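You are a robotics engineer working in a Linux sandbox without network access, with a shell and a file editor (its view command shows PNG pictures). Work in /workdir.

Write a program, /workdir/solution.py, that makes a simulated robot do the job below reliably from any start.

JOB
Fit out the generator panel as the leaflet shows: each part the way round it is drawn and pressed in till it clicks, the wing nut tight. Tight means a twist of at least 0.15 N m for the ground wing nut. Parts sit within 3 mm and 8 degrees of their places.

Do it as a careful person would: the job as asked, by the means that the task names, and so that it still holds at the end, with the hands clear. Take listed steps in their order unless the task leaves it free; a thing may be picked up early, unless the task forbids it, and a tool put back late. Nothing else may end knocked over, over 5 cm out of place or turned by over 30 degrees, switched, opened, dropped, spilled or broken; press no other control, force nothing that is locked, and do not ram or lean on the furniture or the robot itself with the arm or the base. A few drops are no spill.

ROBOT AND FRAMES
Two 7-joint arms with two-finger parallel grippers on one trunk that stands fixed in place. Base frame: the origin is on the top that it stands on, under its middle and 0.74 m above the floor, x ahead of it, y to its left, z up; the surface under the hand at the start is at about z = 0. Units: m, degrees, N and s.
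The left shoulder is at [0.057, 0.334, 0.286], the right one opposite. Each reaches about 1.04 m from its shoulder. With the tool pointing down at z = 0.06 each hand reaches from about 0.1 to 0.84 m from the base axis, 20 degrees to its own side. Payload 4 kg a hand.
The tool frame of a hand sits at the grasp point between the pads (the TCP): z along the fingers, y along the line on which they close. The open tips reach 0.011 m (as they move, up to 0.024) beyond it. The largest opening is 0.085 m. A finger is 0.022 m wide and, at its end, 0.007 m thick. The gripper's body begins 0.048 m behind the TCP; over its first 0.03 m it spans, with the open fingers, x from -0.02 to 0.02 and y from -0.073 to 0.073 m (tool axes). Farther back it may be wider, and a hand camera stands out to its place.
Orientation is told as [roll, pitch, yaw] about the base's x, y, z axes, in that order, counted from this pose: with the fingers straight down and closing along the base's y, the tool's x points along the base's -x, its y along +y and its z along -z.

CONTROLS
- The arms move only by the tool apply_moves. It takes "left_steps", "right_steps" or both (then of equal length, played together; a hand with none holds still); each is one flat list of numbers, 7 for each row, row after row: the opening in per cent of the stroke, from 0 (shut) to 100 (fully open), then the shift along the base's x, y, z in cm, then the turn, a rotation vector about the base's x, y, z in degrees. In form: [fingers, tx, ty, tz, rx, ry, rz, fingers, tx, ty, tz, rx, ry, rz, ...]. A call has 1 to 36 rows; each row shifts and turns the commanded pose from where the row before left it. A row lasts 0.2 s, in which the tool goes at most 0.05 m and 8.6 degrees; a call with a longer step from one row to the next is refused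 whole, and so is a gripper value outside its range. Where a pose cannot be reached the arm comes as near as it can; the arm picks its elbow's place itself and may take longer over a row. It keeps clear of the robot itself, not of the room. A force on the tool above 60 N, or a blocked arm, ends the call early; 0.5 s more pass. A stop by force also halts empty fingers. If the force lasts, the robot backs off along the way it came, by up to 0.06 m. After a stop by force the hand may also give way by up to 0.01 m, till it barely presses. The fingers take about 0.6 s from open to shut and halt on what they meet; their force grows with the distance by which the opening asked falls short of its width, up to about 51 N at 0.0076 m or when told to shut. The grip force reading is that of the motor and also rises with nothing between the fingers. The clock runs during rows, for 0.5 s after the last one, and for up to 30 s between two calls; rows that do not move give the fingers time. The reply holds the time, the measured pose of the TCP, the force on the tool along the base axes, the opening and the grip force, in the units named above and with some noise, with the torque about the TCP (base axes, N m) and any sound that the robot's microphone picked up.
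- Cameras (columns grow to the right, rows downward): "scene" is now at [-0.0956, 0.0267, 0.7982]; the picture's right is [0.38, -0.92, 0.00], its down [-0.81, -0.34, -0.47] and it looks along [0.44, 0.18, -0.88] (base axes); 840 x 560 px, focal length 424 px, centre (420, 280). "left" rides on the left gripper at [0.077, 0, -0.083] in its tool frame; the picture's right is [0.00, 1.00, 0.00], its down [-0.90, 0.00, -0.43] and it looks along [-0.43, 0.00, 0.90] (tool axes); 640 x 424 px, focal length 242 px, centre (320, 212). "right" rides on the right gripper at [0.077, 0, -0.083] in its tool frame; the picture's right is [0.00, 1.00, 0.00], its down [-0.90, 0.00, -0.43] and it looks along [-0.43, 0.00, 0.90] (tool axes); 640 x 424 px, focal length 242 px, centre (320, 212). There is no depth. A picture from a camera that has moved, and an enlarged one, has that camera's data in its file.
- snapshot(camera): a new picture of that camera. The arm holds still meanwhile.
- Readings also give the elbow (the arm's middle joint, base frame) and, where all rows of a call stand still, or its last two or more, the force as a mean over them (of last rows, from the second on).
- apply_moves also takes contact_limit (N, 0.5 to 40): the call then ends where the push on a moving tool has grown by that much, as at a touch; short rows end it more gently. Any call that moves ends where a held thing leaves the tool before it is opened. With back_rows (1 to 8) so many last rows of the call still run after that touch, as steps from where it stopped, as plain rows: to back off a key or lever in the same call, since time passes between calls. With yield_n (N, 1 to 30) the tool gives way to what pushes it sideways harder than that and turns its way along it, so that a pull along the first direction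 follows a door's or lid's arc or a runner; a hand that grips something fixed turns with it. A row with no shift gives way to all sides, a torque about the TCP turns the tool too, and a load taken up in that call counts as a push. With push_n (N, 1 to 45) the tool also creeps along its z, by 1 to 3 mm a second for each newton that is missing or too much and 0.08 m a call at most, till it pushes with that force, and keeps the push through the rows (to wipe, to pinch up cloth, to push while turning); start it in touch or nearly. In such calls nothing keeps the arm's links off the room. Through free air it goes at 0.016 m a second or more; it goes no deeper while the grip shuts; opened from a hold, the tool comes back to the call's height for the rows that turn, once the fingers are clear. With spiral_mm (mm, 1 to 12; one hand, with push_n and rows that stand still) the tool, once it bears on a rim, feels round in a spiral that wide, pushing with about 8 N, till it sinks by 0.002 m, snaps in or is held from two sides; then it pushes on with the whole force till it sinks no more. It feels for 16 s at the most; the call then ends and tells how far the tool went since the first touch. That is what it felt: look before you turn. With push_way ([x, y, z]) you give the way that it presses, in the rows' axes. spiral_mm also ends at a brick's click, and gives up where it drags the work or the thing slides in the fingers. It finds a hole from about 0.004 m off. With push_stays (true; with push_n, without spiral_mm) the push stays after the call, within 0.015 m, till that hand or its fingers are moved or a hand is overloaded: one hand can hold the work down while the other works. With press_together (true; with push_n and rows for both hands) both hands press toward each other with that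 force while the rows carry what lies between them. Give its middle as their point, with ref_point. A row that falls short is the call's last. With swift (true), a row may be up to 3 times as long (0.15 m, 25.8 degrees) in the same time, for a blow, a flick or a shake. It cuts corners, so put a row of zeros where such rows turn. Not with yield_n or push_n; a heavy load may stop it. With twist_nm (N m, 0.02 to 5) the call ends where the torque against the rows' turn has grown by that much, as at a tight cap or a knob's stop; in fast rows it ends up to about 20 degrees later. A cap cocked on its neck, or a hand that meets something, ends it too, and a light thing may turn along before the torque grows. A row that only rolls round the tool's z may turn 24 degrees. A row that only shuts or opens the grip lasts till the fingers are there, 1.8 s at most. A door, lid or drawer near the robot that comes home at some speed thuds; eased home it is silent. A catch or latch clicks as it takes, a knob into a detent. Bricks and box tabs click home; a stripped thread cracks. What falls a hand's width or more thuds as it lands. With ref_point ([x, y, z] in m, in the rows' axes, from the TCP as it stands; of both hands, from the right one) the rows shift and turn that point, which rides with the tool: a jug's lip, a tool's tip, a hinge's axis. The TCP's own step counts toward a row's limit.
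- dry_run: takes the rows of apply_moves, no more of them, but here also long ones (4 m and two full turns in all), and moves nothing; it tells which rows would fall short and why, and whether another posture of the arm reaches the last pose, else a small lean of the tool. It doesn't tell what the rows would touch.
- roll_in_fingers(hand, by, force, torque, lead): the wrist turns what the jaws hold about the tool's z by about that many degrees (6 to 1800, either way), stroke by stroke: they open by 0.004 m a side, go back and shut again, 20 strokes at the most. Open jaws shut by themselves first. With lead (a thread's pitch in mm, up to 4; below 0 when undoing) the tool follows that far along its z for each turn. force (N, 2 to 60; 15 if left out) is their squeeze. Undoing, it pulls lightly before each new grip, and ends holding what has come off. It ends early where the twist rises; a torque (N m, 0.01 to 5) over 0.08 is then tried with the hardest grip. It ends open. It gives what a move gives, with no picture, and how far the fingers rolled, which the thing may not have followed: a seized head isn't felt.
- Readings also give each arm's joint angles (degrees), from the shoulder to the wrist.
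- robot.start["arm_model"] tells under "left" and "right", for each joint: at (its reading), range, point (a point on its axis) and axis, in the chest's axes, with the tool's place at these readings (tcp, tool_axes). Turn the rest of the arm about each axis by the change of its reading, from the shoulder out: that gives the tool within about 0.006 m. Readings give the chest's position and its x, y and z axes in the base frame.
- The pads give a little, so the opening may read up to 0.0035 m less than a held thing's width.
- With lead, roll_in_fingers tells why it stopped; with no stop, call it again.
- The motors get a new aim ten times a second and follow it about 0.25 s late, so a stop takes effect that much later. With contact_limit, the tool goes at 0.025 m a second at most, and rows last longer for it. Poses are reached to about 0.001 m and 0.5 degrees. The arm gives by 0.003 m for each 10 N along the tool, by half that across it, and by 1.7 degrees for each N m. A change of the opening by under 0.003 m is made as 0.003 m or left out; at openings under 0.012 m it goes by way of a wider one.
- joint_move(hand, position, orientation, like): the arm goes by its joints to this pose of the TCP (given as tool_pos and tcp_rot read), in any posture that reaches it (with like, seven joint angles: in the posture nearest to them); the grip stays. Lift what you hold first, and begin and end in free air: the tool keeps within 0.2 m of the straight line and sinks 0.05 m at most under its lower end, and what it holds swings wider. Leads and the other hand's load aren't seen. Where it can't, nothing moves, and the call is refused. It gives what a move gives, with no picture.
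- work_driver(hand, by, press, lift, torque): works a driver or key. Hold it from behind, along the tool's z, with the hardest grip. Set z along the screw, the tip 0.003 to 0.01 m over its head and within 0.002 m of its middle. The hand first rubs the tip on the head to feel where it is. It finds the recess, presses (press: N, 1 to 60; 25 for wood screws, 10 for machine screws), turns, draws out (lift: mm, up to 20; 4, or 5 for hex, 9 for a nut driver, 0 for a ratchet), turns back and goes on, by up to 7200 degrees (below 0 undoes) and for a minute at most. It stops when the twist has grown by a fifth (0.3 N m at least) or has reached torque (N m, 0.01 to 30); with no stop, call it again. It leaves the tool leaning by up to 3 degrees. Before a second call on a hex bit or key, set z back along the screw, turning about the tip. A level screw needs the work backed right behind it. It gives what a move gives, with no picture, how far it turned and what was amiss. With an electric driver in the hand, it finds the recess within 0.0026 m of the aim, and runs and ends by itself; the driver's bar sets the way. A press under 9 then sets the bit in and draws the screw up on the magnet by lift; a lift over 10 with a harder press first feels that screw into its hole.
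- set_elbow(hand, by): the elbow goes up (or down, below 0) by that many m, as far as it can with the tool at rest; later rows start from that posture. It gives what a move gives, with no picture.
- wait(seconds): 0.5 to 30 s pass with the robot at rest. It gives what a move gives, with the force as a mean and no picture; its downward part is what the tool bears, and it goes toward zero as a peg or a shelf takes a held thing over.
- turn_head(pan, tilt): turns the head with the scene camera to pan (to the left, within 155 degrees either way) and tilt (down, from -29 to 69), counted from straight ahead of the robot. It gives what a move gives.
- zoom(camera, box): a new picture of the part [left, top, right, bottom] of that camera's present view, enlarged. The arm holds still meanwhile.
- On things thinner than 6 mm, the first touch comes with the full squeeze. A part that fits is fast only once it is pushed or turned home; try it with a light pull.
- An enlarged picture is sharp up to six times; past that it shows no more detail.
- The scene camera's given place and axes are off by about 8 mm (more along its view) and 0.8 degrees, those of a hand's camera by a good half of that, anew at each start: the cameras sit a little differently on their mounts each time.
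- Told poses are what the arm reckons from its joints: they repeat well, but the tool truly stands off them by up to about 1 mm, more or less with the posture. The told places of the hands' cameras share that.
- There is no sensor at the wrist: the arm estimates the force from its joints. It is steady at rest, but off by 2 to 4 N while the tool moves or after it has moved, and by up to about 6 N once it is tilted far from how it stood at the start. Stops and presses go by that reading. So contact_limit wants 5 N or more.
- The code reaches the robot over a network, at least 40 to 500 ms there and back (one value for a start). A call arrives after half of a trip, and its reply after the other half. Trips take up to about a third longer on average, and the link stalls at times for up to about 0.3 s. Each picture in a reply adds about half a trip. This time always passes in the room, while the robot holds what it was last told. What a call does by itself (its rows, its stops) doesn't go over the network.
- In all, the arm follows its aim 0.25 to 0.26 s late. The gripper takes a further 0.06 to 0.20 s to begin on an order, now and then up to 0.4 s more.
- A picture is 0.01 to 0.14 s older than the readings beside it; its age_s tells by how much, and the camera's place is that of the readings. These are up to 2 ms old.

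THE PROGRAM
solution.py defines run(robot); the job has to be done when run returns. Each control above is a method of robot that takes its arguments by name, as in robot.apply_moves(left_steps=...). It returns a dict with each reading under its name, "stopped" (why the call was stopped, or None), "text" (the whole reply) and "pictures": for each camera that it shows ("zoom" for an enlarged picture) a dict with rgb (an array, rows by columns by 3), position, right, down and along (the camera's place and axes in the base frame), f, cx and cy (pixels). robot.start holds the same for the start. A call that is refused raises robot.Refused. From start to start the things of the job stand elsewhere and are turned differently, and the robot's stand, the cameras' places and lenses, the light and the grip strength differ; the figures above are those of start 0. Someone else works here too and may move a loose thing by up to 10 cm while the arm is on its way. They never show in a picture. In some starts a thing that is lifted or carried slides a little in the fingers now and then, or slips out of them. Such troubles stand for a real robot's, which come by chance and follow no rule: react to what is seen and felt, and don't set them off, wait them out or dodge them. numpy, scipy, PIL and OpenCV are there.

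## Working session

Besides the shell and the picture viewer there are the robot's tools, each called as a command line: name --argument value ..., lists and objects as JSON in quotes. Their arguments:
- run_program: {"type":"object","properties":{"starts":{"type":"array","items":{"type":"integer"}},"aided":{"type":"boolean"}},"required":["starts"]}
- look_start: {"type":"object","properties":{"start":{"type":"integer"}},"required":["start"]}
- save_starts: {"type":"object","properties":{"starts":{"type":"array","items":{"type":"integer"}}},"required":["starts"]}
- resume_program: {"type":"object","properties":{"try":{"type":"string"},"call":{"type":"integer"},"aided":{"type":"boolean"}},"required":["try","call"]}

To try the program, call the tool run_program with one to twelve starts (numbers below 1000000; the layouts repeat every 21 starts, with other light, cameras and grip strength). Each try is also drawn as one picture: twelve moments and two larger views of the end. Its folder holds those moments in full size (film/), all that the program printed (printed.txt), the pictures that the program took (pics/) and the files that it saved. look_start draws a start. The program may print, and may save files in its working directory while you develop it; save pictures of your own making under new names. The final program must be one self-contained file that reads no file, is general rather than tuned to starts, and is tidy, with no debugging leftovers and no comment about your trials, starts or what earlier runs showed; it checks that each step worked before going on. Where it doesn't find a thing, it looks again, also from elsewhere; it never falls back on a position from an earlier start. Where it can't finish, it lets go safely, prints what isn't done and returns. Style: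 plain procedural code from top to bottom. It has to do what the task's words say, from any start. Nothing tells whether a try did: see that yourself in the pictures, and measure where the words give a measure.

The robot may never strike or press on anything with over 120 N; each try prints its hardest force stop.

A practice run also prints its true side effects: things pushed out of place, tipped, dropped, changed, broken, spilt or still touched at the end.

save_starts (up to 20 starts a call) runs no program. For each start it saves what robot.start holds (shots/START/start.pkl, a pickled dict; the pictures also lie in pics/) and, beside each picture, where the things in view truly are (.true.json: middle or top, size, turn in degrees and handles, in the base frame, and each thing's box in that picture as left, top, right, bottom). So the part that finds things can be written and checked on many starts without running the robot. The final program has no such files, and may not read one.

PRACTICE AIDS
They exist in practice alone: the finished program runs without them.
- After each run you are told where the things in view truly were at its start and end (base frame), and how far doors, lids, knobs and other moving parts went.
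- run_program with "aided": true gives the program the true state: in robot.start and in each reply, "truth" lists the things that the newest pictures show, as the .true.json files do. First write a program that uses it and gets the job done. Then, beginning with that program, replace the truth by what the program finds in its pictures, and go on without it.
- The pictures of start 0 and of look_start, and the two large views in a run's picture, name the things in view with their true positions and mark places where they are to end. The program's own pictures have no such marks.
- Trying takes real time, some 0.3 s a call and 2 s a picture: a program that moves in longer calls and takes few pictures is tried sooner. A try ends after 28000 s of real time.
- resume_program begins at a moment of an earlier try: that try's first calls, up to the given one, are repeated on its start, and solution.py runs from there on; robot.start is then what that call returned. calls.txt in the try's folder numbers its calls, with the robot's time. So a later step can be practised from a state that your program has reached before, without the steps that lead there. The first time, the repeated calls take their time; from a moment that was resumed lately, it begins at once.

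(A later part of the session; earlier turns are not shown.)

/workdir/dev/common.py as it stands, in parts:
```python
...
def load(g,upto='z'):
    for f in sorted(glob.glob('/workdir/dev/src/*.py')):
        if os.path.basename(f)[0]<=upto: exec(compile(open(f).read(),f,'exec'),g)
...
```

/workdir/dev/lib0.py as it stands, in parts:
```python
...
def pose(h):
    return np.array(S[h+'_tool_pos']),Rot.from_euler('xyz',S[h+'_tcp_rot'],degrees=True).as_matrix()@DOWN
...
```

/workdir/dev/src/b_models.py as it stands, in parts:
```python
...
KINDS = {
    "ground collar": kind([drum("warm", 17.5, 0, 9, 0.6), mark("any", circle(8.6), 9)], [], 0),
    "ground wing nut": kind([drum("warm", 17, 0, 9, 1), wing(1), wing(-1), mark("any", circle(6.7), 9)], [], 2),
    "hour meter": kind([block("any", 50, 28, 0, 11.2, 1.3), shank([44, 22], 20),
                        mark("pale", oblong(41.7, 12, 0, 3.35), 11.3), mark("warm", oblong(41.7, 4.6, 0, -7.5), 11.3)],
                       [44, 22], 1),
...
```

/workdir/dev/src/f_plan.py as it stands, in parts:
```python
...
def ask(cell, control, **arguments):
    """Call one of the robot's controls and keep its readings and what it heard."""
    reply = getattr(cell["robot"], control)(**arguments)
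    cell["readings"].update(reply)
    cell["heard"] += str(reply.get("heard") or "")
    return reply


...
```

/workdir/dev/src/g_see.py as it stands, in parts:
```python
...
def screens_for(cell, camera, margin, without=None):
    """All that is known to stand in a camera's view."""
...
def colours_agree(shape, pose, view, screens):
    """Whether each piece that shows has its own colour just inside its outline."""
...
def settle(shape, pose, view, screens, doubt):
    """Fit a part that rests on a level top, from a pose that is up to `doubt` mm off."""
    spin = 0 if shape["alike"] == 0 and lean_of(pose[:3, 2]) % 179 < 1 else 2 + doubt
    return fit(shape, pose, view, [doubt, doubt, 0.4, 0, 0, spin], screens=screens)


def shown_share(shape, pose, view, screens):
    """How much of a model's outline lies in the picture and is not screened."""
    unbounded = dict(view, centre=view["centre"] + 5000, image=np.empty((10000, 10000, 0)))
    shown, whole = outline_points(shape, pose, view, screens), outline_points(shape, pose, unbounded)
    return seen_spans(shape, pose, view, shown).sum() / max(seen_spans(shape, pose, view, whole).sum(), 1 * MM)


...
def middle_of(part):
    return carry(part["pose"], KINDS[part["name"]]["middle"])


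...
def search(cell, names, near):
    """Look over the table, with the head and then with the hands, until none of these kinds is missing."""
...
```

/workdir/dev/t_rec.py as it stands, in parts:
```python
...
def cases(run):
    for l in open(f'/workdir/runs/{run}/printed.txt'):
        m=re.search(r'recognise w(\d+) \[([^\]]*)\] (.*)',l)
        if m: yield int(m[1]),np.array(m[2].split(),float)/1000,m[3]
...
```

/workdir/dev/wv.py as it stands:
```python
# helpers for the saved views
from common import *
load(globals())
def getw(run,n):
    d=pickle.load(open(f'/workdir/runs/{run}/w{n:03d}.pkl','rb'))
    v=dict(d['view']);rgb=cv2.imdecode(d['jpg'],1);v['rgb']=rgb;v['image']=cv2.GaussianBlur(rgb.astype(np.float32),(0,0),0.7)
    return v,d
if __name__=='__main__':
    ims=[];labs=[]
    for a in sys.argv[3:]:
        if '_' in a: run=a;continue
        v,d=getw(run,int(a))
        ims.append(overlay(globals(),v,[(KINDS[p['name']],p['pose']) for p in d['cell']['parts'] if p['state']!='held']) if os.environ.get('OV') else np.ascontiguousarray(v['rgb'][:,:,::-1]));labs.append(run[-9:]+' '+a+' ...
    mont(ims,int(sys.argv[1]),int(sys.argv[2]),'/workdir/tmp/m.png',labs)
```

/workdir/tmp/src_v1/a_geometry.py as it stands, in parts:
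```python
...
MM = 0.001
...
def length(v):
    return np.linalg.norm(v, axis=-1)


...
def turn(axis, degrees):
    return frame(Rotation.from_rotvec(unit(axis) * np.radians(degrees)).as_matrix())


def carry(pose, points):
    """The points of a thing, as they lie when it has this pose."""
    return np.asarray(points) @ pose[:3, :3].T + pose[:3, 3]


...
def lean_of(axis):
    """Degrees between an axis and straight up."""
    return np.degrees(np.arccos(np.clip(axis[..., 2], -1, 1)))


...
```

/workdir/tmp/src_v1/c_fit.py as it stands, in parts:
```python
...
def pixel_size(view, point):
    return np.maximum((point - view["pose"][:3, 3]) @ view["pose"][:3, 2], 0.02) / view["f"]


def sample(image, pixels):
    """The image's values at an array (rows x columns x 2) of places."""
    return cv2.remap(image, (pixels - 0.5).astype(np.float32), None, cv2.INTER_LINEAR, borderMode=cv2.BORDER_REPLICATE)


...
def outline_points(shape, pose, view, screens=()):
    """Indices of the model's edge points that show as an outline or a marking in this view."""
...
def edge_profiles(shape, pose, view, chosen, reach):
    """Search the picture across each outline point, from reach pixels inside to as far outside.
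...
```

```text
[1154.0] recognise w166 [411. 484.  12.] None
[1154.0] recognise w168 [531. 536.  12.] None
[1154.0] recognise w169 [411. 484.  12.] None
[1154.0]    route 2
[1171.0]    swing left True [-160.    0.    0.   80.    0.  100.    0.] dq 12.0
[1171.0] recognise w171 [451. 476.  12.] square outlet at [437.7 467.1  16.5] yaw 152.0 lean 0 | true square outlet d [-0.3  1.1 -0.5] yaw 152.0 tilt 0
[1171.0] recognise w172 [551. 524.  12.] square outlet at [538.6 526.3  16.5] yaw -173.7 lean 0 | true square outlet d [-0.4  2.3 -0.5] yaw -174.0 tilt 0
[1171.0] search True []
[1171.0] plan left cost 5.1 direct True pitch 12
[1176.1]    route 2
[1183.9]    swing left True [-21.  47.   0.  73.   3.  72.  13.] dq 0.0
[1183.9] recognise w174 [539. 526.  17.] None
[1183.9] recognise w175 [531. 536.  12.] None
[1183.9] plan left cost 4.6 direct True pitch 12
[1188.5]    route 2
[1191.9]    swing left True [-14.  32.   0. 103.  10.  54.  36.] dq 2.0
[1191.9] recognise w177 [438. 467.  17.] None
[1191.9] recognise w178 [543. 536.  12.] square outlet at [539.3 524.   16.8] yaw -173.7 lean 0 | true square outlet d [ 0.3  0.  -0.2] yaw -174.0 tilt 0
[1191.9] recognise w179 [439. 480.  12.] None
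[1191.9] STEP FAILED square outlet
Not done: square outlet, square outlet, reset breaker, reset breaker, round outlet, accessory port, dust cap
[1191.9]    route 2
[1205.5]    swing left True [-160.    0.    0.   80.    0.  100.    0.] dq 14.0
[1205.5] END real 1466 {'fit': 67, 'sight_plate': 3, 'find_work': 2, 'way_costs': 4, 'find_route': 7, 'ask': 3, 'swing': 7, 'look': 3, 'recognise': 131, 'forget': 0, 'search': 88, 'plan_step': 6, 'pick_up': 0, 'bring': 1, 'measure_in_hand': 1, 'aim': 1, 'press': 0, 'set_in': 0, 'sits_right': 1, 'do_step': 129, 'twist_of': 0, 'tighten': 1, 'set_down': 1}

start 16: the program ran to its end; ended at 1392 s after 726 calls; force stops 0; side effects: none; picture: runs/016_start16/film.png
truly, at the start (base frame, m): ground collar middle [0.344, 0.036, 0.005], turned -71.0 degrees; square outlet middle [0.469, 0.158, 0.017], turned 84.0 degrees; square outlet middle [0.312, 0.385, 0.017], turned 0.0 degrees; reset breaker middle [0.224, -0.253, 0.011], turned -80.0 degrees; reset breaker middle [0.066, -0.096, 0.011], turned -142.0 degrees; round outlet middle [0.027, 0.163, 0.019], turned 94.0 degrees; accessory port middle [0.192, 0.014, 0.017], turned -37.0 degrees; engine switch middle [0.688, 0.327, 0.014], turned -145.0 degrees; volt meter middle [0.647, 0.424, 0.018], turned -15.0 degrees; hour meter middle [0.598, 0.259, 0.016], turned 90.0 degrees; green pilot light middle [0.563, 0.4, 0.013], turned 63.0 degrees; orange pilot light middle [0.761, 0.441, 0.013], turned -27.0 degrees; dust cap middle [0.274, -0.039, 0.009], turned -13.0 degrees; ground wing nut middle [-0.034, 0.21, 0.009], turned -1.0 degrees; generator panel leaflet middle [0.539, -0.02, 0.133], turned -138.0 degrees
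truly, at the end (base frame, m): ground collar middle [0.267, 0.08, 0.05], turned -86.0 degrees; square outlet middle [0.469, 0.158, 0.017], turned 84.0 degrees; square outlet middle [0.434, 0.351, 0.037], turned -135.0 degrees; reset breaker middle [0.224, -0.253, 0.011], turned -80.0 degrees; reset breaker middle [0.066, -0.096, 0.011], turned -142.0 degrees; round outlet middle [0.027, 0.163, 0.019], turned 94.0 degrees; accessory port middle [0.192, 0.014, 0.017], turned -37.0 degrees; engine switch middle [0.489, 0.303, 0.042], turned -135.0 degrees; volt meter middle [0.443, 0.257, 0.036], turned -135.0 degrees; hour meter middle [0.39, 0.204, 0.038], turned -135.0 degrees; green pilot light middle [0.346, 0.161, 0.042], turned 49.0 degrees; orange pilot light middle [0.313, 0.127, 0.042], turned -12.0 degrees; dust cap middle [0.274, -0.039, 0.009], turned -13.0 degrees; ground wing nut middle [0.266, 0.081, 0.063], turned -59.0 degrees
[1288.0] search True []
[1288.0] plan left cost 5.0 direct True pitch 0
[1291.1]    route 2
[1299.5]    swing left True [ 23.  31.   0. 103.   0.  46.  73.] dq 2.0
[1299.5] recognise w191 [468. 158.  17.] None
[1299.5] recognise w192 [453. 160.  12.] None
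[1299.5] recognise w194 [453. 160.  12.] None
[1299.5]    route 2
[1314.6]    swing left True [-140.    0.    0.   80.    0.  100.    0.] dq 17.0
[1314.6] recognise w196 [473. 148.  12.] square outlet at [468.  158.1  16.6] yaw 84.1 lean 0 | true square outlet d [-1.   0.1 -0.4] yaw 84.0 tilt 0
[1314.6] search True []
[1314.6] plan left cost 5.0 direct True pitch 0
[1317.7]    route 2
[1326.1]    swing left True [ 23.  31.   0. 103.   0.  46.  73.] dq 1.0
[1326.1] recognise w198 [468. 158.  17.] None
[1326.1] recognise w199 [453. 160.  12.] None
[1326.1] recognise w201 [453. 160.  12.] None
[1326.1]    route 2
[1341.2]    swing left True [-140.    0.    0.   80.    0.  100.    0.] dq 17.0
[1341.2] recognise w203 [473. 148.  12.] square outlet at [468.  158.1  16.6] yaw 84.1 lean 0 | true square outlet d [-1.   0.1 -0.4] yaw 84.0 tilt 0
[1341.2] search True []
[1341.2] plan left cost 5.0 direct True pitch 0
[1344.3]    route 2
[1352.8]    swing left True [ 23.  31.   0. 103.   0.  46.  73.] dq 1.0
[1352.8] recognise w205 [468. 158.  17.] None
[1352.8] recognise w206 [453. 160.  12.] None
[1352.8] recognise w208 [453. 160.  12.] None
[1352.8]    route 2
[1367.8]    swing left True [-140.    0.    0.   80.    0.  100.    0.] dq 19.0
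[1367.8] recognise w210 [473. 148.  12.] square outlet at [468.1 158.1  16.6] yaw 84.1 lean 0 | true square outlet d [-0.9  0.1 -0.4] yaw 84.0 tilt 0
[1367.8] search True []
[1367.8] plan left cost 4.9 direct True pitch 0
[1370.9]    route 2
[1379.1]    swing left True [ 23.  31.   0. 103.   0.  46.  73.] dq 1.0
[1379.1] recognise w212 [468. 158.  17.] None
[1379.1] recognise w213 [453. 160.  12.] None
[1379.1] STEP FAILED square outlet
Not done: square outlet, reset breaker, reset breaker, round outlet, accessory port, dust cap
[1379.1]    route 2
[1391.6]    swing left True [-140.    0.    0.   80.    0.  100.    0.] dq 15.0
[1391.6] END real 1597 {'fit': 73, 'sight_plate': 3, 'find_work': 2, 'way_costs': 11, 'find_route': 7, 'ask': 4, 'swing': 8, 'look': 4, 'recognise': 136, 'search': 108, 'plan_step': 15, 'forget': 0, 'pick_up': 0, 'bring': 1, 'measure_in_hand': 1, 'aim': 1, 'press': 0, 'set_in': 0, 'sits_right': 1, 'do_step': 172, 'twist_of': 0, 'tighten': 0, 'set_down': 0}

start 19: the program ran to its end; ended at 1015 s after 456 calls; force stops 0; side effects: none; picture: runs/016_start19/film.png
truly, at the start (base frame, m): ground collar middle [0.121, 0.176, 0.005], turned 7.0 degrees; square outlet middle [0.821, -0.081, 0.017], turned 155.0 degrees; square outlet middle [0.907, 0.07, 0.017], turned -62.0 degrees; reset breaker middle [0.185, -0.124, 0.011], turned 90.0 degrees; reset breaker middle [0.063, 0.107, 0.011], turned 20.0 degrees; round outlet middle [0.424, 0.139, 0.019], turned -70.0 degrees; accessory port middle [0.061, -0.075, 0.017], turned -157.0 degrees; engine switch middle [0.705, 0.219, 0.014], turned -16.0 degrees; volt meter middle [0.713, -0.041, 0.018], turned 147.0 degrees; hour meter middle [0.505, -0.123, 0.016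], turned 115.0 degrees; green pilot light middle [0.79, 0.038, 0.013], turned 42.0 degrees; orange pilot light middle [0.484, 0.239, 0.013], turned -53.0 degrees; dust cap middle [0.187, 0.137, 0.009], turned -100.0 degrees; ground wing nut middle [0.113, -0.171, 0.009], turned -64.0 degrees; generator panel leaflet middle [0.394, -0.27, 0.133], turned 180.0 degrees
truly, at the end (base frame, m): square outlet middle [0.821, -0.081, 0.017], turned 155.0 degrees; square outlet middle [0.907, 0.07, 0.017], turned -62.0 degrees; reset breaker middle [0.185, -0.124, 0.011], turned 90.0 degrees; reset breaker middle [0.063, 0.107, 0.011], turned 20.0 degrees; round outlet middle [0.424, 0.139, 0.019], turned -70.0 degrees; accessory port middle [0.061, -0.075, 0.017], turned -157.0 degrees; engine switch middle [0.705, 0.219, 0.014], turned -16.0 degrees; volt meter middle [0.713, -0.041, 0.018], turned 147.0 degrees; hour meter middle [0.505, -0.123, 0.016], turned 115.0 degrees; green pilot light middle [0.79, 0.038, 0.013], turned 42.0 degrees; orange pilot light middle [0.484, 0.239, 0.013], turned -53.0 degrees; dust cap middle [0.187, 0.137, 0.009], turned -100.0 degrees; ground wing nut middle [0.245, -0.031, 0.063], turned -12.0 degrees; generator panel leaflet middle [0.394, -0.27, 0.133], turned 180.0 degrees
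] None
[ 911.0]    route 2
[ 930.4]    swing left True [-60.   0.   0.  80.   0. 100.   0.] dq 7.0
[ 930.4] recognise w190 [ 505. -108.   12.] hour meter at [ 506.3 -124.1   15.9] yaw 115.6 lean 0 | true hour meter d [ 1.3 -1.1 -0.1] yaw 115.0 tilt 0
[ 930.4] search True []
[ 930.4] plan left cost 2.7 direct True pitch 0
[ 934.4]    route 2
[ 940.9]    swing left True [45. 54. -0. 56. -0. 70. 19.] dq 1.0
[ 940.9] recognise w192 [ 506. -124.   16.] None
[ 940.9] recognise w193 [ 513. -136.   12.] None
[ 940.9] recognise w194 [ 489. -100.   12.] None
[ 940.9] recognise w196 [ 513. -136.   12.] None
[ 940.9] recognise w197 [ 489. -100.   12.] None
[ 940.9]    route 2
[ 960.0]    swing left True [-60.   0.   0.  80.   0. 100.   0.] dq 3.0
[ 960.0] recognise w199 [ 509. -108.   12.] hour meter at [ 506.3 -124.1   15.8] yaw 115.6 lean 0 | true hour meter d [ 1.3 -1.1 -0.2] yaw 115.0 tilt 0
[ 960.0] search True []
[ 960.0] plan left cost 2.7 direct True pitch 0
[ 964.1]    route 2
[ 971.0]    swing left True [45. 54. -0. 56. -0. 70. 19.] dq 2.0
[ 971.0] recognise w201 [ 506. -124.   16.] None
[ 971.0] recognise w202 [ 513. -136.   12.] None
[ 971.0] recognise w203 [ 489. -100.   12.] None
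[ 971.0] recognise w205 [ 513. -136.   12.] None
[ 971.0] recognise w206 [ 489. -100.   12.] None
[ 971.0]    route 2
[ 990.4]    swing left True [-60.   0.   0.  80.   0. 100.   0.] dq 4.0
[ 990.4] recognise w208 [ 505. -108.   12.] hour meter at [ 506.3 -124.1   15.9] yaw 115.5 lean 0 | true hour meter d [ 1.3 -1.1 -0.1] yaw 115.0 tilt 0
[ 990.4] search True []
[ 990.4] plan left cost 2.7 direct True pitch 0
[ 994.4]    route 2
[1001.3]    swing left True [45. 54. -0. 56. -0. 70. 19.] dq 1.0
[1001.3] recognise w210 [ 506. -124.   16.] None
[1001.3] recognise w211 [ 513. -136.   12.] None
[1001.3] recognise w212 [ 489. -100.   12.] None
[1001.3] STEP FAILED hour meter
Not done: hour meter, volt meter, engine switch, green pilot light, orange pilot light, square outlet, square outlet, reset breaker, reset breaker, round outlet, accessory port, dust cap
[1001.3]    route 2
[1014.9]    swing left True [-60.   0.   0.  80.   0. 100.   0.] dq 4.0
[1014.9] END real 1360 {'fit': 95, 'sight_plate': 3, 'find_work': 2, 'way_costs': 2, 'find_route': 7, 'ask': 4, 'swing': 7, 'look': 4, 'recognise': 236, 'search': 178, 'plan_step': 3, 'forget': 0, 'pick_up': 0, 'bring': 0, 'measure_in_hand': 0, 'aim': 0, 'press': 0, 'set_in': 0, 'sits_right': 0, 'do_step': 252, 'twist_of': 0, 'tighten': 0}

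start 20: the program ran to its end; ended at 624 s after 283 calls; force stops 0; side effects: none; picture: runs/016_start20/film.png
truly, at the start (base frame, m): ground collar middle [0.671, 0.121, 0.005], turned 102.0 degrees; square outlet middle [0.295, -0.176, 0.017], turned -24.0 degrees; square outlet middle [0.065, -0.137, 0.017], turned 37.0 degrees; reset breaker middle [0.834, -0.1, 0.011], turned -129.0 degrees; reset breaker middle [0.76, 0.136, 0.011], turned -30.0 degrees; round outlet middle [0.544, -0.177, 0.019], turned 154.0 degrees; accessory port middle [0.764, -0.254, 0.017], turned 44.0 degrees; engine switch middle [0.209, 0.101, 0.014], turned 148.0 degrees; volt meter middle [0.56, 0.112, 0.018], turned -170.0 degrees; hour meter middle [0.35, 0.134, 0.016], turned -17.0 degrees; green pilot light middle [0.471, 0.142, 0.013], turned 125.0 degrees; orange pilot light middle [0.246, 0.154, 0.013], turned 147.0 degrees; dust cap middle [0.841, 0.051, 0.009], turned 91.0 degrees; ground wing nut middle [0.725, 0.072, 0.009], turned 114.0 degrees; generator panel leaflet middle [0.414, 0.3, 0.133], turned 1.0 degrees
truly, at the end (base frame, m): ground collar middle [0.671, 0.121, 0.005], turned 102.0 degrees; square outlet middle [0.295, -0.176, 0.017], turned -24.0 degrees; square outlet middle [0.065, -0.137, 0.017], turned 37.0 degrees; reset breaker middle [0.834, -0.1, 0.011], turned -129.0 degrees; reset breaker middle [0.76, 0.136, 0.011], turned -30.0 degrees; round outlet middle [0.544, -0.177, 0.019], turned 154.0 degrees; accessory port middle [0.764, -0.254, 0.017], turned 44.0 degrees; engine switch middle [0.209, 0.101, 0.014], turned 148.0 degrees; volt meter middle [0.56, 0.112, 0.018], turned -170.0 degrees; hour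 meter middle [0.35, 0.134, 0.016], turned -17.0 degrees; green pilot light middle [0.471, 0.142, 0.013], turned 125.0 degrees; orange pilot light middle [0.246, 0.154, 0.013], turned 147.0 degrees; dust cap middle [0.841, 0.051, 0.009], turned 91.0 degrees; ground wing nut middle [0.725, 0.072, 0.009], turned 114.0 degrees; generator panel leaflet middle [0.414, 0.3, 0.133], turned 1.0 degrees
tilt 0
[ 538.4] search True ['square outlet']
[ 538.4] plan left cost 5.1 direct True pitch 0
[ 549.1]    swing left True [ 30.  58.  28.  55. -25.  72.  54.] dq 2.0
[ 549.1] recognise w171 [672. 121.   5.] None
[ 549.1] recognise w172 [673. 115.  12.] None
[ 549.1] recognise w174 [677. 119.  12.] None
[ 559.9]    swing left True [ 10.   0.   0.  80.   0. 100.   0.] dq 3.0
[ 559.9] recognise w176 [  65. -137.   12.] None
[ 559.9] recognise w177 [665. 119.  12.] ground collar at [671.8 121.    4.7] yaw 0.0 lean 0 | true ground collar d [ 0.8  0.  -0.3] yaw 102.0 tilt 0
[ 559.9] search True ['square outlet']
[ 559.9] plan left cost 5.1 direct True pitch 0
[ 570.7]    swing left True [ 30.  58.  28.  55. -25.  72.  54.] dq 3.0
[ 570.7] recognise w179 [672. 121.   5.] None
[ 570.7] recognise w180 [673. 115.  12.] None
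[ 570.7] recognise w182 [673. 115.  12.] None
[ 581.8]    swing left True [ 10.   0.   0.  80.   0. 100.   0.] dq 3.0
[ 581.8] recognise w184 [  65. -137.   12.] None
[ 581.8] recognise w185 [665. 119.  12.] ground collar at [671.8 121.    4.7] yaw 0.0 lean 0 | true ground collar d [ 0.8  0.  -0.3] yaw 102.0 tilt 0
[ 581.8] search True ['square outlet']
[ 581.8] plan left cost 5.1 direct True pitch 0
[ 593.0]    swing left True [ 30.  58.  28.  55. -25.  72.  54.] dq 2.0
[ 593.0] recognise w187 [672. 121.   5.] None
[ 593.0] recognise w188 [673. 115.  12.] None
[ 593.0] recognise w190 [673. 115.  12.] None
[ 604.2]    swing left True [ 10.   0.   0.  80.   0. 100.   0.] dq 3.0
[ 604.2] recognise w192 [  65. -137.   12.] None
[ 604.2] recognise w193 [665. 119.  12.] ground collar at [671.8 121.    4.7] yaw 0.0 lean 0 | true ground collar d [ 0.8  0.  -0.3] yaw 102.0 tilt 0
[ 604.2] search True ['square outlet']
[ 604.2] plan left cost 5.1 direct True pitch 0
[ 615.7]    swing left True [ 30.  58.  28.  55. -25.  72.  54.] dq 3.0
[ 615.7] recognise w195 [672. 121.   5.] None
[ 615.7] recognise w196 [673. 115.  12.] None
[ 615.7] STEP FAILED ground collar
Not done: ground collar, ground wing nut, hour meter, volt meter, engine switch, green pilot light, orange pilot light, square outlet, square outlet, reset breaker, reset breaker, round outlet, accessory port, dust cap
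[ 623.6]    swing left True [ 10.   0.   0.  80.   0. 100.   0.] dq 4.0
[ 623.6] END real 899 {'fit': 58, 'sight_plate': 3, 'find_work': 2, 'way_costs': 5, 'find_route': 1, 'ask': 3, 'swing': 1, 'look': 3, 'recognise': 176, 'forget': 0, 'search': 172, 'plan_step': 5, 'do_step': 172}

start 6: the program ran to its end; ended at 267 s after 107 calls; force stops 0; side effects: none; picture: runs/016_start6/film.png
truly, at the start (base frame, m): ground collar middle [0.335, -0.078, 0.005], turned 42.0 degrees; square outlet middle [0.543, 0.253, 0.017], turned -76.0 degrees; square outlet middle [0.253, 0.413, 0.017], turned -121.0 degrees; reset breaker middle [0.33, -0.147, 0.011], turned -163.0 degrees; reset breaker middle [0.066, -0.062, 0.011], turned -23.0 degrees; round outlet middle [0.312, -0.226, 0.019], turned 54.0 degrees; accessory port middle [0.08, 0.213, 0.017], turned -81.0 degrees; engine switch middle [0.205, 0.355, 0.014], turned 172.0 degrees; volt meter middle [0.52, 0.433, 0.018], turned 100.0 degrees; hour meter middle [0.401, 0.059, 0.016], turned 58.0 degrees; green pilot light middle [0.415, 0.127, 0.013], turned 64.0 degrees; orange pilot light middle [0.51, 0.148, 0.013], turned 87.0 degrees; dust cap middle [0.292, -0.01, 0.009], turned 9.0 degrees; ground wing nut middle [-0.037, -0.124, 0.009], turned -62.0 degrees; generator panel leaflet middle [0.593, -0.011, 0.133], turned -131.0 degrees
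truly, at the end (base frame, m): ground collar middle [0.195, 0.011, 0.05], turned 68.0 degrees; square outlet middle [0.543, 0.253, 0.017], turned -76.0 degrees; square outlet middle [0.253, 0.413, 0.017], turned -121.0 degrees; reset breaker middle [0.33, -0.147, 0.011], turned -163.0 degrees; reset breaker middle [0.066, -0.062, 0.011], turned -23.0 degrees; round outlet middle [0.312, -0.226, 0.019], turned 54.0 degrees; accessory port middle [0.08, 0.213, 0.017], turned -81.0 degrees; engine switch middle [0.205, 0.355, 0.014], turned 172.0 degrees; volt meter middle [0.52, 0.433, 0.018], turned 100.0 degrees; hour meter middle [0.401, 0.059, 0.016], turned 58.0 degrees; green pilot light middle [0.415, 0.127, 0.013], turned 64.0 degrees; orange pilot light middle [0.51, 0.148, 0.013], turned 87.0 degrees; dust cap middle [0.292, -0.01, 0.009], turned 9.0 degrees; ground wing nut middle [-0.037, -0.124, 0.009], turned -62.0 degrees
  13.4] yaw 172.1 lean 80 | true engine switch d [-0.1  1.2 -0.6] yaw 172.0 tilt 79
[ 159.7] recognise w037 [374.  26.  12.] None
[ 159.7] recognise w038 [498. 398.  12.] None
[ 159.7] recognise w039 [518. 218.  12.] None
[ 172.7]    swing right True [ 51.  19.   0. 111.  -2.  69.  40.] dq 2.0
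[ 172.7] recognise w041 [210. -58.  12.] None
[ 179.1]    swing right True [ 90.  22.   0. 102.  -0.  56.  -0.] dq 2.0
[ 183.7]    swing right True [ 32.  17. -40. 120. -10.  54. -20.] dq 1.0
[ 183.7]    route 3
[ 195.4]    swing right True [ 149.   14.    0.  125.   26.   49. -123.] dq 4.0
[ 195.4]    route 3
[ 206.2]    swing right True [ 85.  24.  -0. 108.  -3.  28. -38.] dq 2.0
[ 206.2] recognise w046 [182. 338.  12.] None
[ 212.9]    swing right True [ 37.  14.   0. 115.  -0.  51.   8.] dq 1.0
[ 212.9] recognise w048 [290. -26.  12.] dust cap at [291.4 -10.7   9. ] yaw -0.0 lean 0 | true dust cap d [-0.6 -0.7 -0. ] yaw 9.0 tilt 0
[ 212.9] recognise w049 [206. -66.  12.] None
[ 212.9]    route 2
[ 226.8]    swing right True [144.  24. -29. 112.  42.  80.  32.] dq 0.0
[ 226.8]    route None
[ 226.8]    route 4
[ 238.6]    swing right True [45. 28.  0. 93. -0. 60.  0.] dq 1.0
[ 243.8]    swing right True [  8.  25. -62. 124.   4.  51.  63.] dq 0.0
[ 248.6]    swing right True [ 32.  11.   0. 119.  -0.  50.  13.] dq 1.0
[ 248.6] recognise w054 [290. -30.  12.] dust cap at [291.5 -10.7   9. ] yaw 0.0 lean 0 | true dust cap d [-0.5 -0.7 -0. ] yaw 9.0 tilt 0
[ 253.4]    swing right True [ 38.  20.   0. 106.  -0.  54.   7.] dq 3.0
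[ 253.4] recognise w056 [390.  26.  12.] hour meter at [398.9  55.4  15.7] yaw 57.4 lean 0 | true hour meter d [-2.1 -3.6 -0.3] yaw 58.0 tilt 0
[ 259.3]    swing right True [ 44.  22. -30. 113. -10.  54.  24.] dq 0.0
[ 262.8]    swing right True [ 52.  13.   0. 115.  -0.  51.  -7.] dq 1.0
[ 262.8] search False ['ground collar']
[ 262.8] plan None
[ 262.8] STEP FAILED ground collar
Not done: ground collar, ground wing nut, hour meter, volt meter, engine switch, green pilot light, orange pilot light, square outlet, square outlet, reset breaker, reset breaker, round outlet, accessory port, dust cap
[ 266.8]    swing right True [ 10.   0.  -0.  80.  -0. 100.  -0.] dq 11.0
[ 266.8] END real 482 {'fit': 18, 'sight_plate': 3, 'find_work': 2, 'way_costs': 2, 'find_route': 2, 'ask': 1, 'swing': 3, 'look': 1, 'recognise': 54, 'search': 75, 'plan_step': 1, 'forget': 0, 'pick_up': 0, 'bring': 0, 'measure_in_hand': 0, 'aim': 0, 'set_in': 0, 'do_step': 34}
```

```bash
cd /workdir/dev; python3 wv.py 4 480 016_start2 148 016_start3 114 117 016_start4 172 016_start15 160 016_start16 191 016_start19 192 016_start20 171 176 016_start9 51 62 65; grep -v "swing\|route" ../runs/016_start6/printed.txt | grep -A12 "=== STEP" | cut -c1-200
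```

```text
[ 129.6] === STEP ('ground collar', (153.8, 36, 3)) call 44
[ 129.6] plan right cost 3.7 direct True pitch 0
[ 137.4] recognise w032 [333. -78.   5.] ground collar at [333.6 -78.2   5.2] yaw 0.0 lean 0 | true ground collar d [-1.4 -0.2  0.2] yaw 42.0 tilt 0
[ 137.4] plan right cost 3.2 direct True pitch 0
[ 147.0] pick_up True F [-0.4 -2.4 -2.2] gap 18.2 width 17.4
[ 149.2] in hand w033 True [-0.   1.6  1.6] [-0.4 -0.   0. ] ground collar at [194.2  13.4 121.4] yaw 14.6 lean 0 | true ground collar d [-0.8  0.4  2.4] yaw 57.0 tilt 0
[ 149.2] aim [ 0.3 -2.1 -0.1] [ 0. -0.  0.]
[ 150.8]    ! apply_moves stopped in row 2 (right hand): the held thing left the tool; the commanded pose is now the measured one None
[ 154.0] set_in False [ 0.3  0.3 23.1] [-0.   0.  -0.2]
[ 159.7] recognise w036 [186. 334.  12.] engine switch at [204.9 356.2  13.4] yaw 172.1 lean 80 | true engine switch d [-0.1  1.2 -0.6] yaw 172.0 tilt 79
[ 159.7] recognise w037 [374.  26.  12.] None
[ 159.7] recognise w038 [498. 398.  12.] None
[ 159.7] recognise w039 [518. 218.  12.] None
```

View /workdir/tmp/m.png

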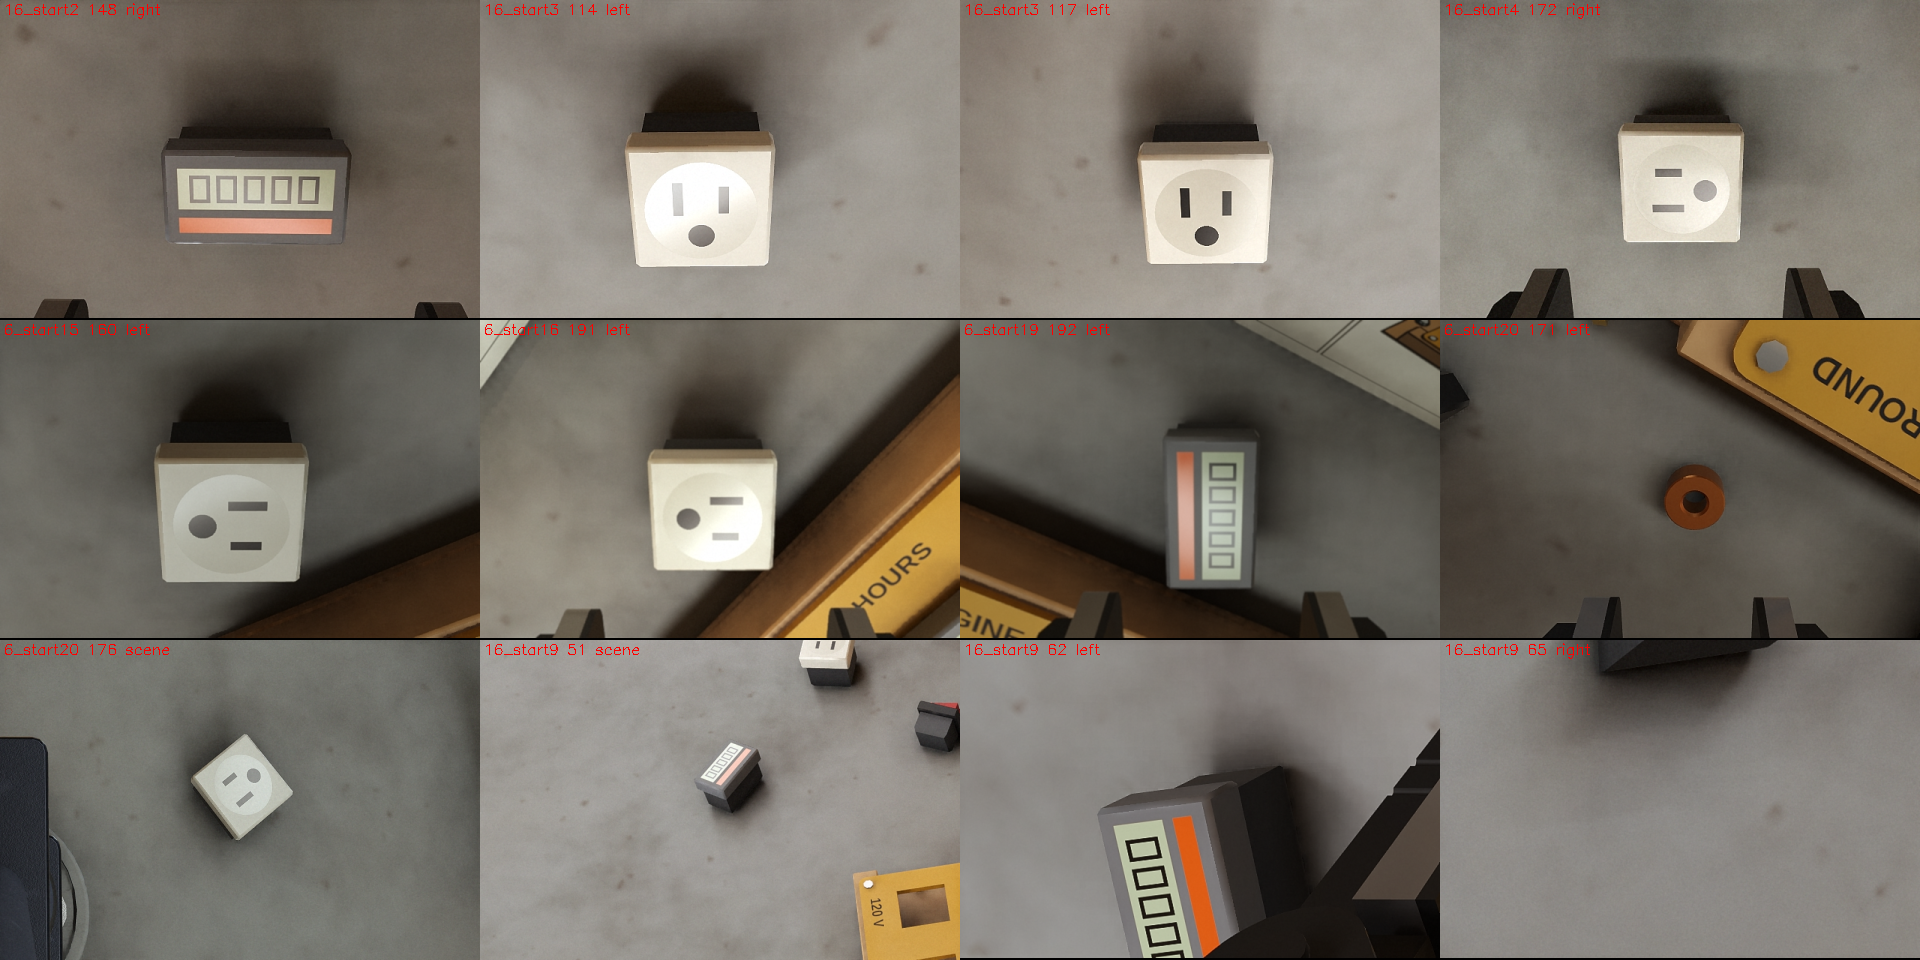

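```bash
cd /workdir/dev; cat > t_col.py <<'E'
# colour features of the true part in every examine view
from wv import *
import re
def cellof(d,v):
    c=d['cell'];c['wide']={k:dict(w,image=np.zeros(w['image'].shape[:2]+(3,),np.float32)) for k,w in c['wide'].items()};return c
def truepose(t):
    sh=KINDS[t['name']]
    for rest in sh['rests']:
        if abs(lean_of(rest[:3,2])-t['tilt'])>8 or (t['tilt']>5 and abs(rest[2,0])<0.5): continue
        T=turn(Z,t['yaw']-np.degrees(np.arctan2(rest[1,0],rest[0,0])))@rest
        T[:2,3]+=np.array(t['centre'][:2])-carry(T,sh['middle'])[:2]
        return T
def examines(run):
    seen=set()
    for l in open(glob.glob(f'/workdir/runs/{run}/log.txt')[0] if os.path.exists(f'/workdir/runs/{run}/log.txt') else f'/workdir/runs/{run}/printed.txt'):
        m=re.search(r'recognise w(\d+) (\[.*?\]) (None)?',l)
        if not m: continue
        n=int(m[1]);v,d=getw(run,n);place=d['points'].mean(0)
        key=(d['camera'],tuple((v['told'][:3,3]*50).round()),tuple((place[:2]*40).round()))
        if key in seen: continue
        seen.add(key)
        tr=[t for t in d['cell']['readings'].get('truth') or [] if t['name'] in KINDS and t['centre'][2]<0.03]
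        t=min(tr,key=lambda t:length(np.array(t['centre'])-place),default=None)
        if t is not None and length((np.array(t['centre'])-place)[:2])>0.04: t=None
        yield n,v,d,place,t,bool(m[3])
def feats(shape,pose,view,screens):
    chosen = outline_points(shape, pose, view, screens)
    pixels, across = edge_profiles(shape, pose, view, chosen, 1)[:2]
    inward = 1.2 * MM / pixel_size(view, pose[:3, 3])
    inside = sample(view["image"], (pixels - inward * across)[None])[0] + 8
    ground = view["image"][::4, ::4].reshape(-1, 3) + 8
    greyest = np.ptp(ground, axis=1) / ground.max(1) < 0.25
    grey = np.median(ground[greyest], axis=0) if greyest.mean() > 0.1 else np.full(3, ground.mean())
    out=[]
    for index, piece in enumerate(shape["pieces"]):
        own = shape["owner"][chosen] == index
        if shape["span"][chosen][own].sum() < 25 * MM: continue
        out.append((index,piece['colour'],np.percentile(inside[own] / grey, 70 if piece["colour"] == "pale" else 50, axis=0)))
    return out
if __name__=='__main__':
    rows=[]
    for run in sys.argv[2:]:
        for n,v,d,place,t,none in examines(run):
            if t is None: continue
            cell=cellof(d,v);T=truepose(t)
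            if T is None: continue
            cell['parts']=[p for p in cell['parts'] if length((middle_of(p)-t['centre'])[:2])>0.02]
            S=screens_for(cell,d['camera'],MM);sh=KINDS[t['name']]
            T,met=settle(sh,T,v,S,3)
            if met==0: continue
            rows.append(dict(run=run,n=n,cam=d['camera'],name=t['name'],met=met,share=shown_share(sh,T,v,S),ok=colours_agree(sh,T,v,S),none=none,f=feats(sh,T,v,S),off=length((np.array(t['centre'])-place)[:2])))
    pickle.dump(rows,open(sys.argv[1],'wb'))
E
(python3 t_col.py ../tmp/ca.pkl 016_start{2,3,4,5,6,8} 014_start0 &); python3 t_col.py ../tmp/cb.pkl 016_start{9,12,15,16,19,20} 014_start1; sleep 20; python3 - <<'E'
import pickle,numpy as np
np.set_printoptions(precision=2,suppress=True,linewidth=200)
R=sum([pickle.load(open(f'/workdir/tmp/c{k}.pkl','rb')) for k in 'ab'],[])
print(len(R))
for r in R:
    if r['none'] and r['share']>0.5: print(r['run'][4:],r['n'],r['cam'],r['name'],'met %.2f share %.2f off %.0f'%(r['met'],r['share'],r['off']*1000),r['ok'],'' if r['ok'] else [(i,c,f) for i,c,f in r['f']])
E
```

```text
384
start2 36 right hour meter met 0.81 share 1.00 off 1 False [(0, 'any', array([0.89, 0.91, 0.96], dtype=float32)), (1, 'dark', array([0.29, 0.27, 0.25], dtype=float32)), (2, 'pale', array([1.79, 1.93, 1.87], dtype=float32)), (3, 'warm', array([1.97, 1.51, 1.39], dtype=float32))]
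start3 27 right square outlet met 0.76 share 0.81 off 34 True 
start3 34 right accessory port met 0.58 share 1.00 off 23 True 
start3 40 right hour meter met 0.70 share 1.00 off 24 False [(0, 'any', array([0.64, 0.6 , 0.6 ], dtype=float32)), (1, 'dark', array([0.36, 0.34, 0.32], dtype=float32)), (2, 'pale', array([1.74, 1.82, 1.88], dtype=float32)), (3, 'warm', array([1.74, 1.43, 1.37], dtype=float32))]
start3 72 left square outlet met 0.83 share 1.00 off 2 False [(0, 'pale', array([1.52, 1.53, 1.52], dtype=float32)), (1, 'dark', array([0.19, 0.17, 0.16], dtype=float32)), (2, 'dark', array([1.32, 1.36, 1.41], dtype=float32))]
start3 73 left square outlet met 0.82 share 1.00 off 11 False [(0, 'pale', array([1.49, 1.5 , 1.49], dtype=float32)), (1, 'dark', array([0.19, 0.18, 0.16], dtype=float32)), (2, 'dark', array([1.31, 1.34, 1.39], dtype=float32))]
start4 60 right square outlet met 0.86 share 1.00 off 1 False [(0, 'pale', array([1.63, 1.63, 1.61], dtype=float32)), (1, 'dark', array([0.29, 0.26, 0.24], dtype=float32)), (2, 'dark', array([1.1 , 1.08, 1.12], dtype=float32))]
start4 61 right square outlet met 0.86 share 1.00 off 15 False [(0, 'pale', array([1.64, 1.64, 1.63], dtype=float32)), (1, 'dark', array([0.27, 0.25, 0.22], dtype=float32)), (2, 'dark', array([1.1 , 1.09, 1.13], dtype=float32))]
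start5 21 scene hour meter met 0.78 share 0.51 off 24 True 
start5 95 right round outlet met 0.86 share 1.00 off 1 False [(0, 'blue', array([0.48, 0.73, 1.17], dtype=float32)), (1, 'dark', array([0.3 , 0.28, 0.26], dtype=float32)), (2, 'pale', array([1.84, 1.87, 1.86], dtype=float32)), (3, 'dark', array([0.47, 0.5 , 0.53], dtype=float32)), (4, 'dark', array([0.41, 0.44, 0.47], dtype=float32)), (5, 'dark', array([0.81, 0.9 , 0.96], dtype=float32))]
start5 96 right round outlet met 0.85 share 1.00 off 13 False [(0, 'blue', array([0.47, 0.73, 1.15], dtype=float32)), (1, 'dark', array([0.29, 0.27, 0.25], dtype=float32)), (2, 'pale', array([1.82, 1.86, 1.83], dtype=float32)), (3, 'dark', array([0.46, 0.48, 0.51], dtype=float32)), (4, 'dark', array([0.4 , 0.42, 0.45], dtype=float32)), (5, 'dark', array([0.8 , 0.88, 0.94], dtype=float32))]
start6 25 right reset breaker met 0.19 share 0.54 off 24 True 
start6 46 right engine switch met 0.14 share 0.53 off 28 False [(0, 'dark', array([0.18, 0.17, 0.17], dtype=float32)), (1, 'dark', array([0.18, 0.15, 0.15], dtype=float32)), (2, 'warm', array([0.52, 0.52, 0.54], dtype=float32))]
start0 93 right round outlet met 0.83 share 1.00 off 0 False [(0, 'blue', array([0.59, 0.82, 1.24], dtype=float32)), (1, 'dark', array([0.25, 0.23, 0.21], dtype=float32)), (2, 'pale', array([1.99, 2.09, 2.15], dtype=float32)), (3, 'dark', array([1.53, 1.57, 1.65], dtype=float32)), (4, 'dark', array([1.49, 1.54, 1.61], dtype=float32)), (5, 'dark', array([1.27, 1.3 , 1.35], dtype=float32))]
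start9 13 scene engine switch met 0.32 share 1.00 off 6 False [(0, 'dark', array([0.37, 0.37, 0.39], dtype=float32)), (1, 'dark', array([0.54, 0.49, 0.5 ], dtype=float32)), (2, 'warm', array([0.36, 0.37, 0.4 ], dtype=float32))]
start9 16 scene hour meter met 0.75 share 1.00 off 20 False [(0, 'any', array([0.77, 0.78, 0.83], dtype=float32)), (1, 'dark', array([0.2 , 0.18, 0.17], dtype=float32)), (2, 'pale', array([1.54, 1.6 , 1.59], dtype=float32)), (3, 'warm', array([1.58, 1.35, 1.3 ], dtype=float32))]
start15 28 right orange pilot light met 0.66 share 0.59 off 28 True 
start15 68 left square outlet met 0.85 share 1.00 off 2 False [(0, 'pale', array([1.66, 1.67, 1.66], dtype=float32)), (1, 'dark', array([0.21, 0.2 , 0.19], dtype=float32)), (2, 'dark', array([0.92, 0.92, 0.94], dtype=float32))]
start15 69 left square outlet met 0.85 share 1.00 off 15 False [(0, 'pale', array([1.62, 1.63, 1.61], dtype=float32)), (1, 'dark', array([0.2 , 0.19, 0.18], dtype=float32)), (2, 'dark', array([0.89, 0.89, 0.92], dtype=float32))]
start15 71 left square outlet met 0.85 share 1.00 off 1 False [(0, 'pale', array([1.77, 1.8 , 1.78], dtype=float32)), (1, 'dark', array([0.23, 0.22, 0.2 ], dtype=float32)), (2, 'dark', array([0.99, 0.97, 1.  ], dtype=float32))]
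start15 75 left square outlet met 0.85 share 1.00 off 1 False [(0, 'pale', array([1.66, 1.67, 1.65], dtype=float32)), (1, 'dark', array([0.22, 0.2 , 0.2 ], dtype=float32)), (2, 'dark', array([0.84, 0.84, 0.86], dtype=float32))]
start15 76 left square outlet met 0.86 share 1.00 off 15 False [(0, 'pale', array([1.62, 1.63, 1.61], dtype=float32)), (1, 'dark', array([0.21, 0.2 , 0.19], dtype=float32)), (2, 'dark', array([0.83, 0.83, 0.85], dtype=float32))]
start16 70 left square outlet met 0.90 share 1.00 off 1 False [(0, 'pale', array([1.83, 1.88, 1.87], dtype=float32)), (1, 'dark', array([0.4 , 0.38, 0.38], dtype=float32)), (2, 'dark', array([0.88, 0.98, 1.06], dtype=float32))]
start16 79 left square outlet met 0.85 share 1.00 off 1 False [(0, 'pale', array([1.76, 1.79, 1.78], dtype=float32)), (1, 'dark', array([0.33, 0.31, 0.3 ], dtype=float32)), (2, 'dark', array([1.19, 1.21, 1.25], dtype=float32))]
start16 80 left square outlet met 0.85 share 1.00 off 16 False [(0, 'pale', array([1.78, 1.82, 1.8 ], dtype=float32)), (1, 'dark', array([0.31, 0.3 , 0.28], dtype=float32)), (2, 'dark', array([1.2 , 1.22, 1.26], dtype=float32))]
start16 82 left square outlet met 0.85 share 1.00 off 14 False [(0, 'pale', array([1.74, 1.78, 1.77], dtype=float32)), (1, 'dark', array([0.33, 0.32, 0.3 ], dtype=float32)), (2, 'dark', array([1.17, 1.18, 1.23], dtype=float32))]
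start19 12 scene round outlet met 0.86 share 1.00 off 5 False [(0, 'blue', array([0.5 , 0.71, 1.09], dtype=float32)), (1, 'dark', array([0.22, 0.21, 0.2 ], dtype=float32)), (2, 'pale', array([1.61, 1.61, 1.72], dtype=float32)), (3, 'dark', array([1.2 , 1.2 , 1.24], dtype=float32)), (4, 'dark', array([1.23, 1.23, 1.27], dtype=float32)), (5, 'dark', array([0.94, 0.93, 0.94], dtype=float32))]
start19 27 left round outlet met 0.80 share 0.54 off 34 True 
start19 39 left hour meter met 0.72 share 1.00 off 2 False [(0, 'any', array([0.92, 0.93, 0.97], dtype=float32)), (1, 'dark', array([0.36, 0.34, 0.33], dtype=float32)), (2, 'pale', array([1.97, 2.09, 2.05], dtype=float32)), (3, 'warm', array([2.17, 1.67, 1.58], dtype=float32))]
start19 40 left hour meter met 0.70 share 1.00 off 15 False [(0, 'any', array([0.88, 0.9 , 0.93], dtype=float32)), (1, 'dark', array([0.38, 0.36, 0.34], dtype=float32)), (2, 'pale', array([1.91, 2.02, 1.99], dtype=float32)), (3, 'warm', array([2.1 , 1.62, 1.52], dtype=float32))]
start19 41 left hour meter met 0.74 share 1.00 off 28 False [(0, 'any', array([0.95, 0.96, 1.  ], dtype=float32)), (1, 'dark', array([0.4 , 0.38, 0.37], dtype=float32)), (2, 'pale', array([2.03, 2.15, 2.11], dtype=float32)), (3, 'warm', array([2.24, 1.73, 1.63], dtype=float32))]
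start20 10 scene square outlet met 0.93 share 1.00 off 0 False [(0, 'pale', array([1.59, 1.6 , 1.58], dtype=float32)), (1, 'dark', array([0.37, 0.35, 0.32], dtype=float32)), (2, 'dark', array([1.26, 1.26, 1.3 ], dtype=float32))]
start20 43 left ground collar met 0.54 share 1.00 off 1 True 
```

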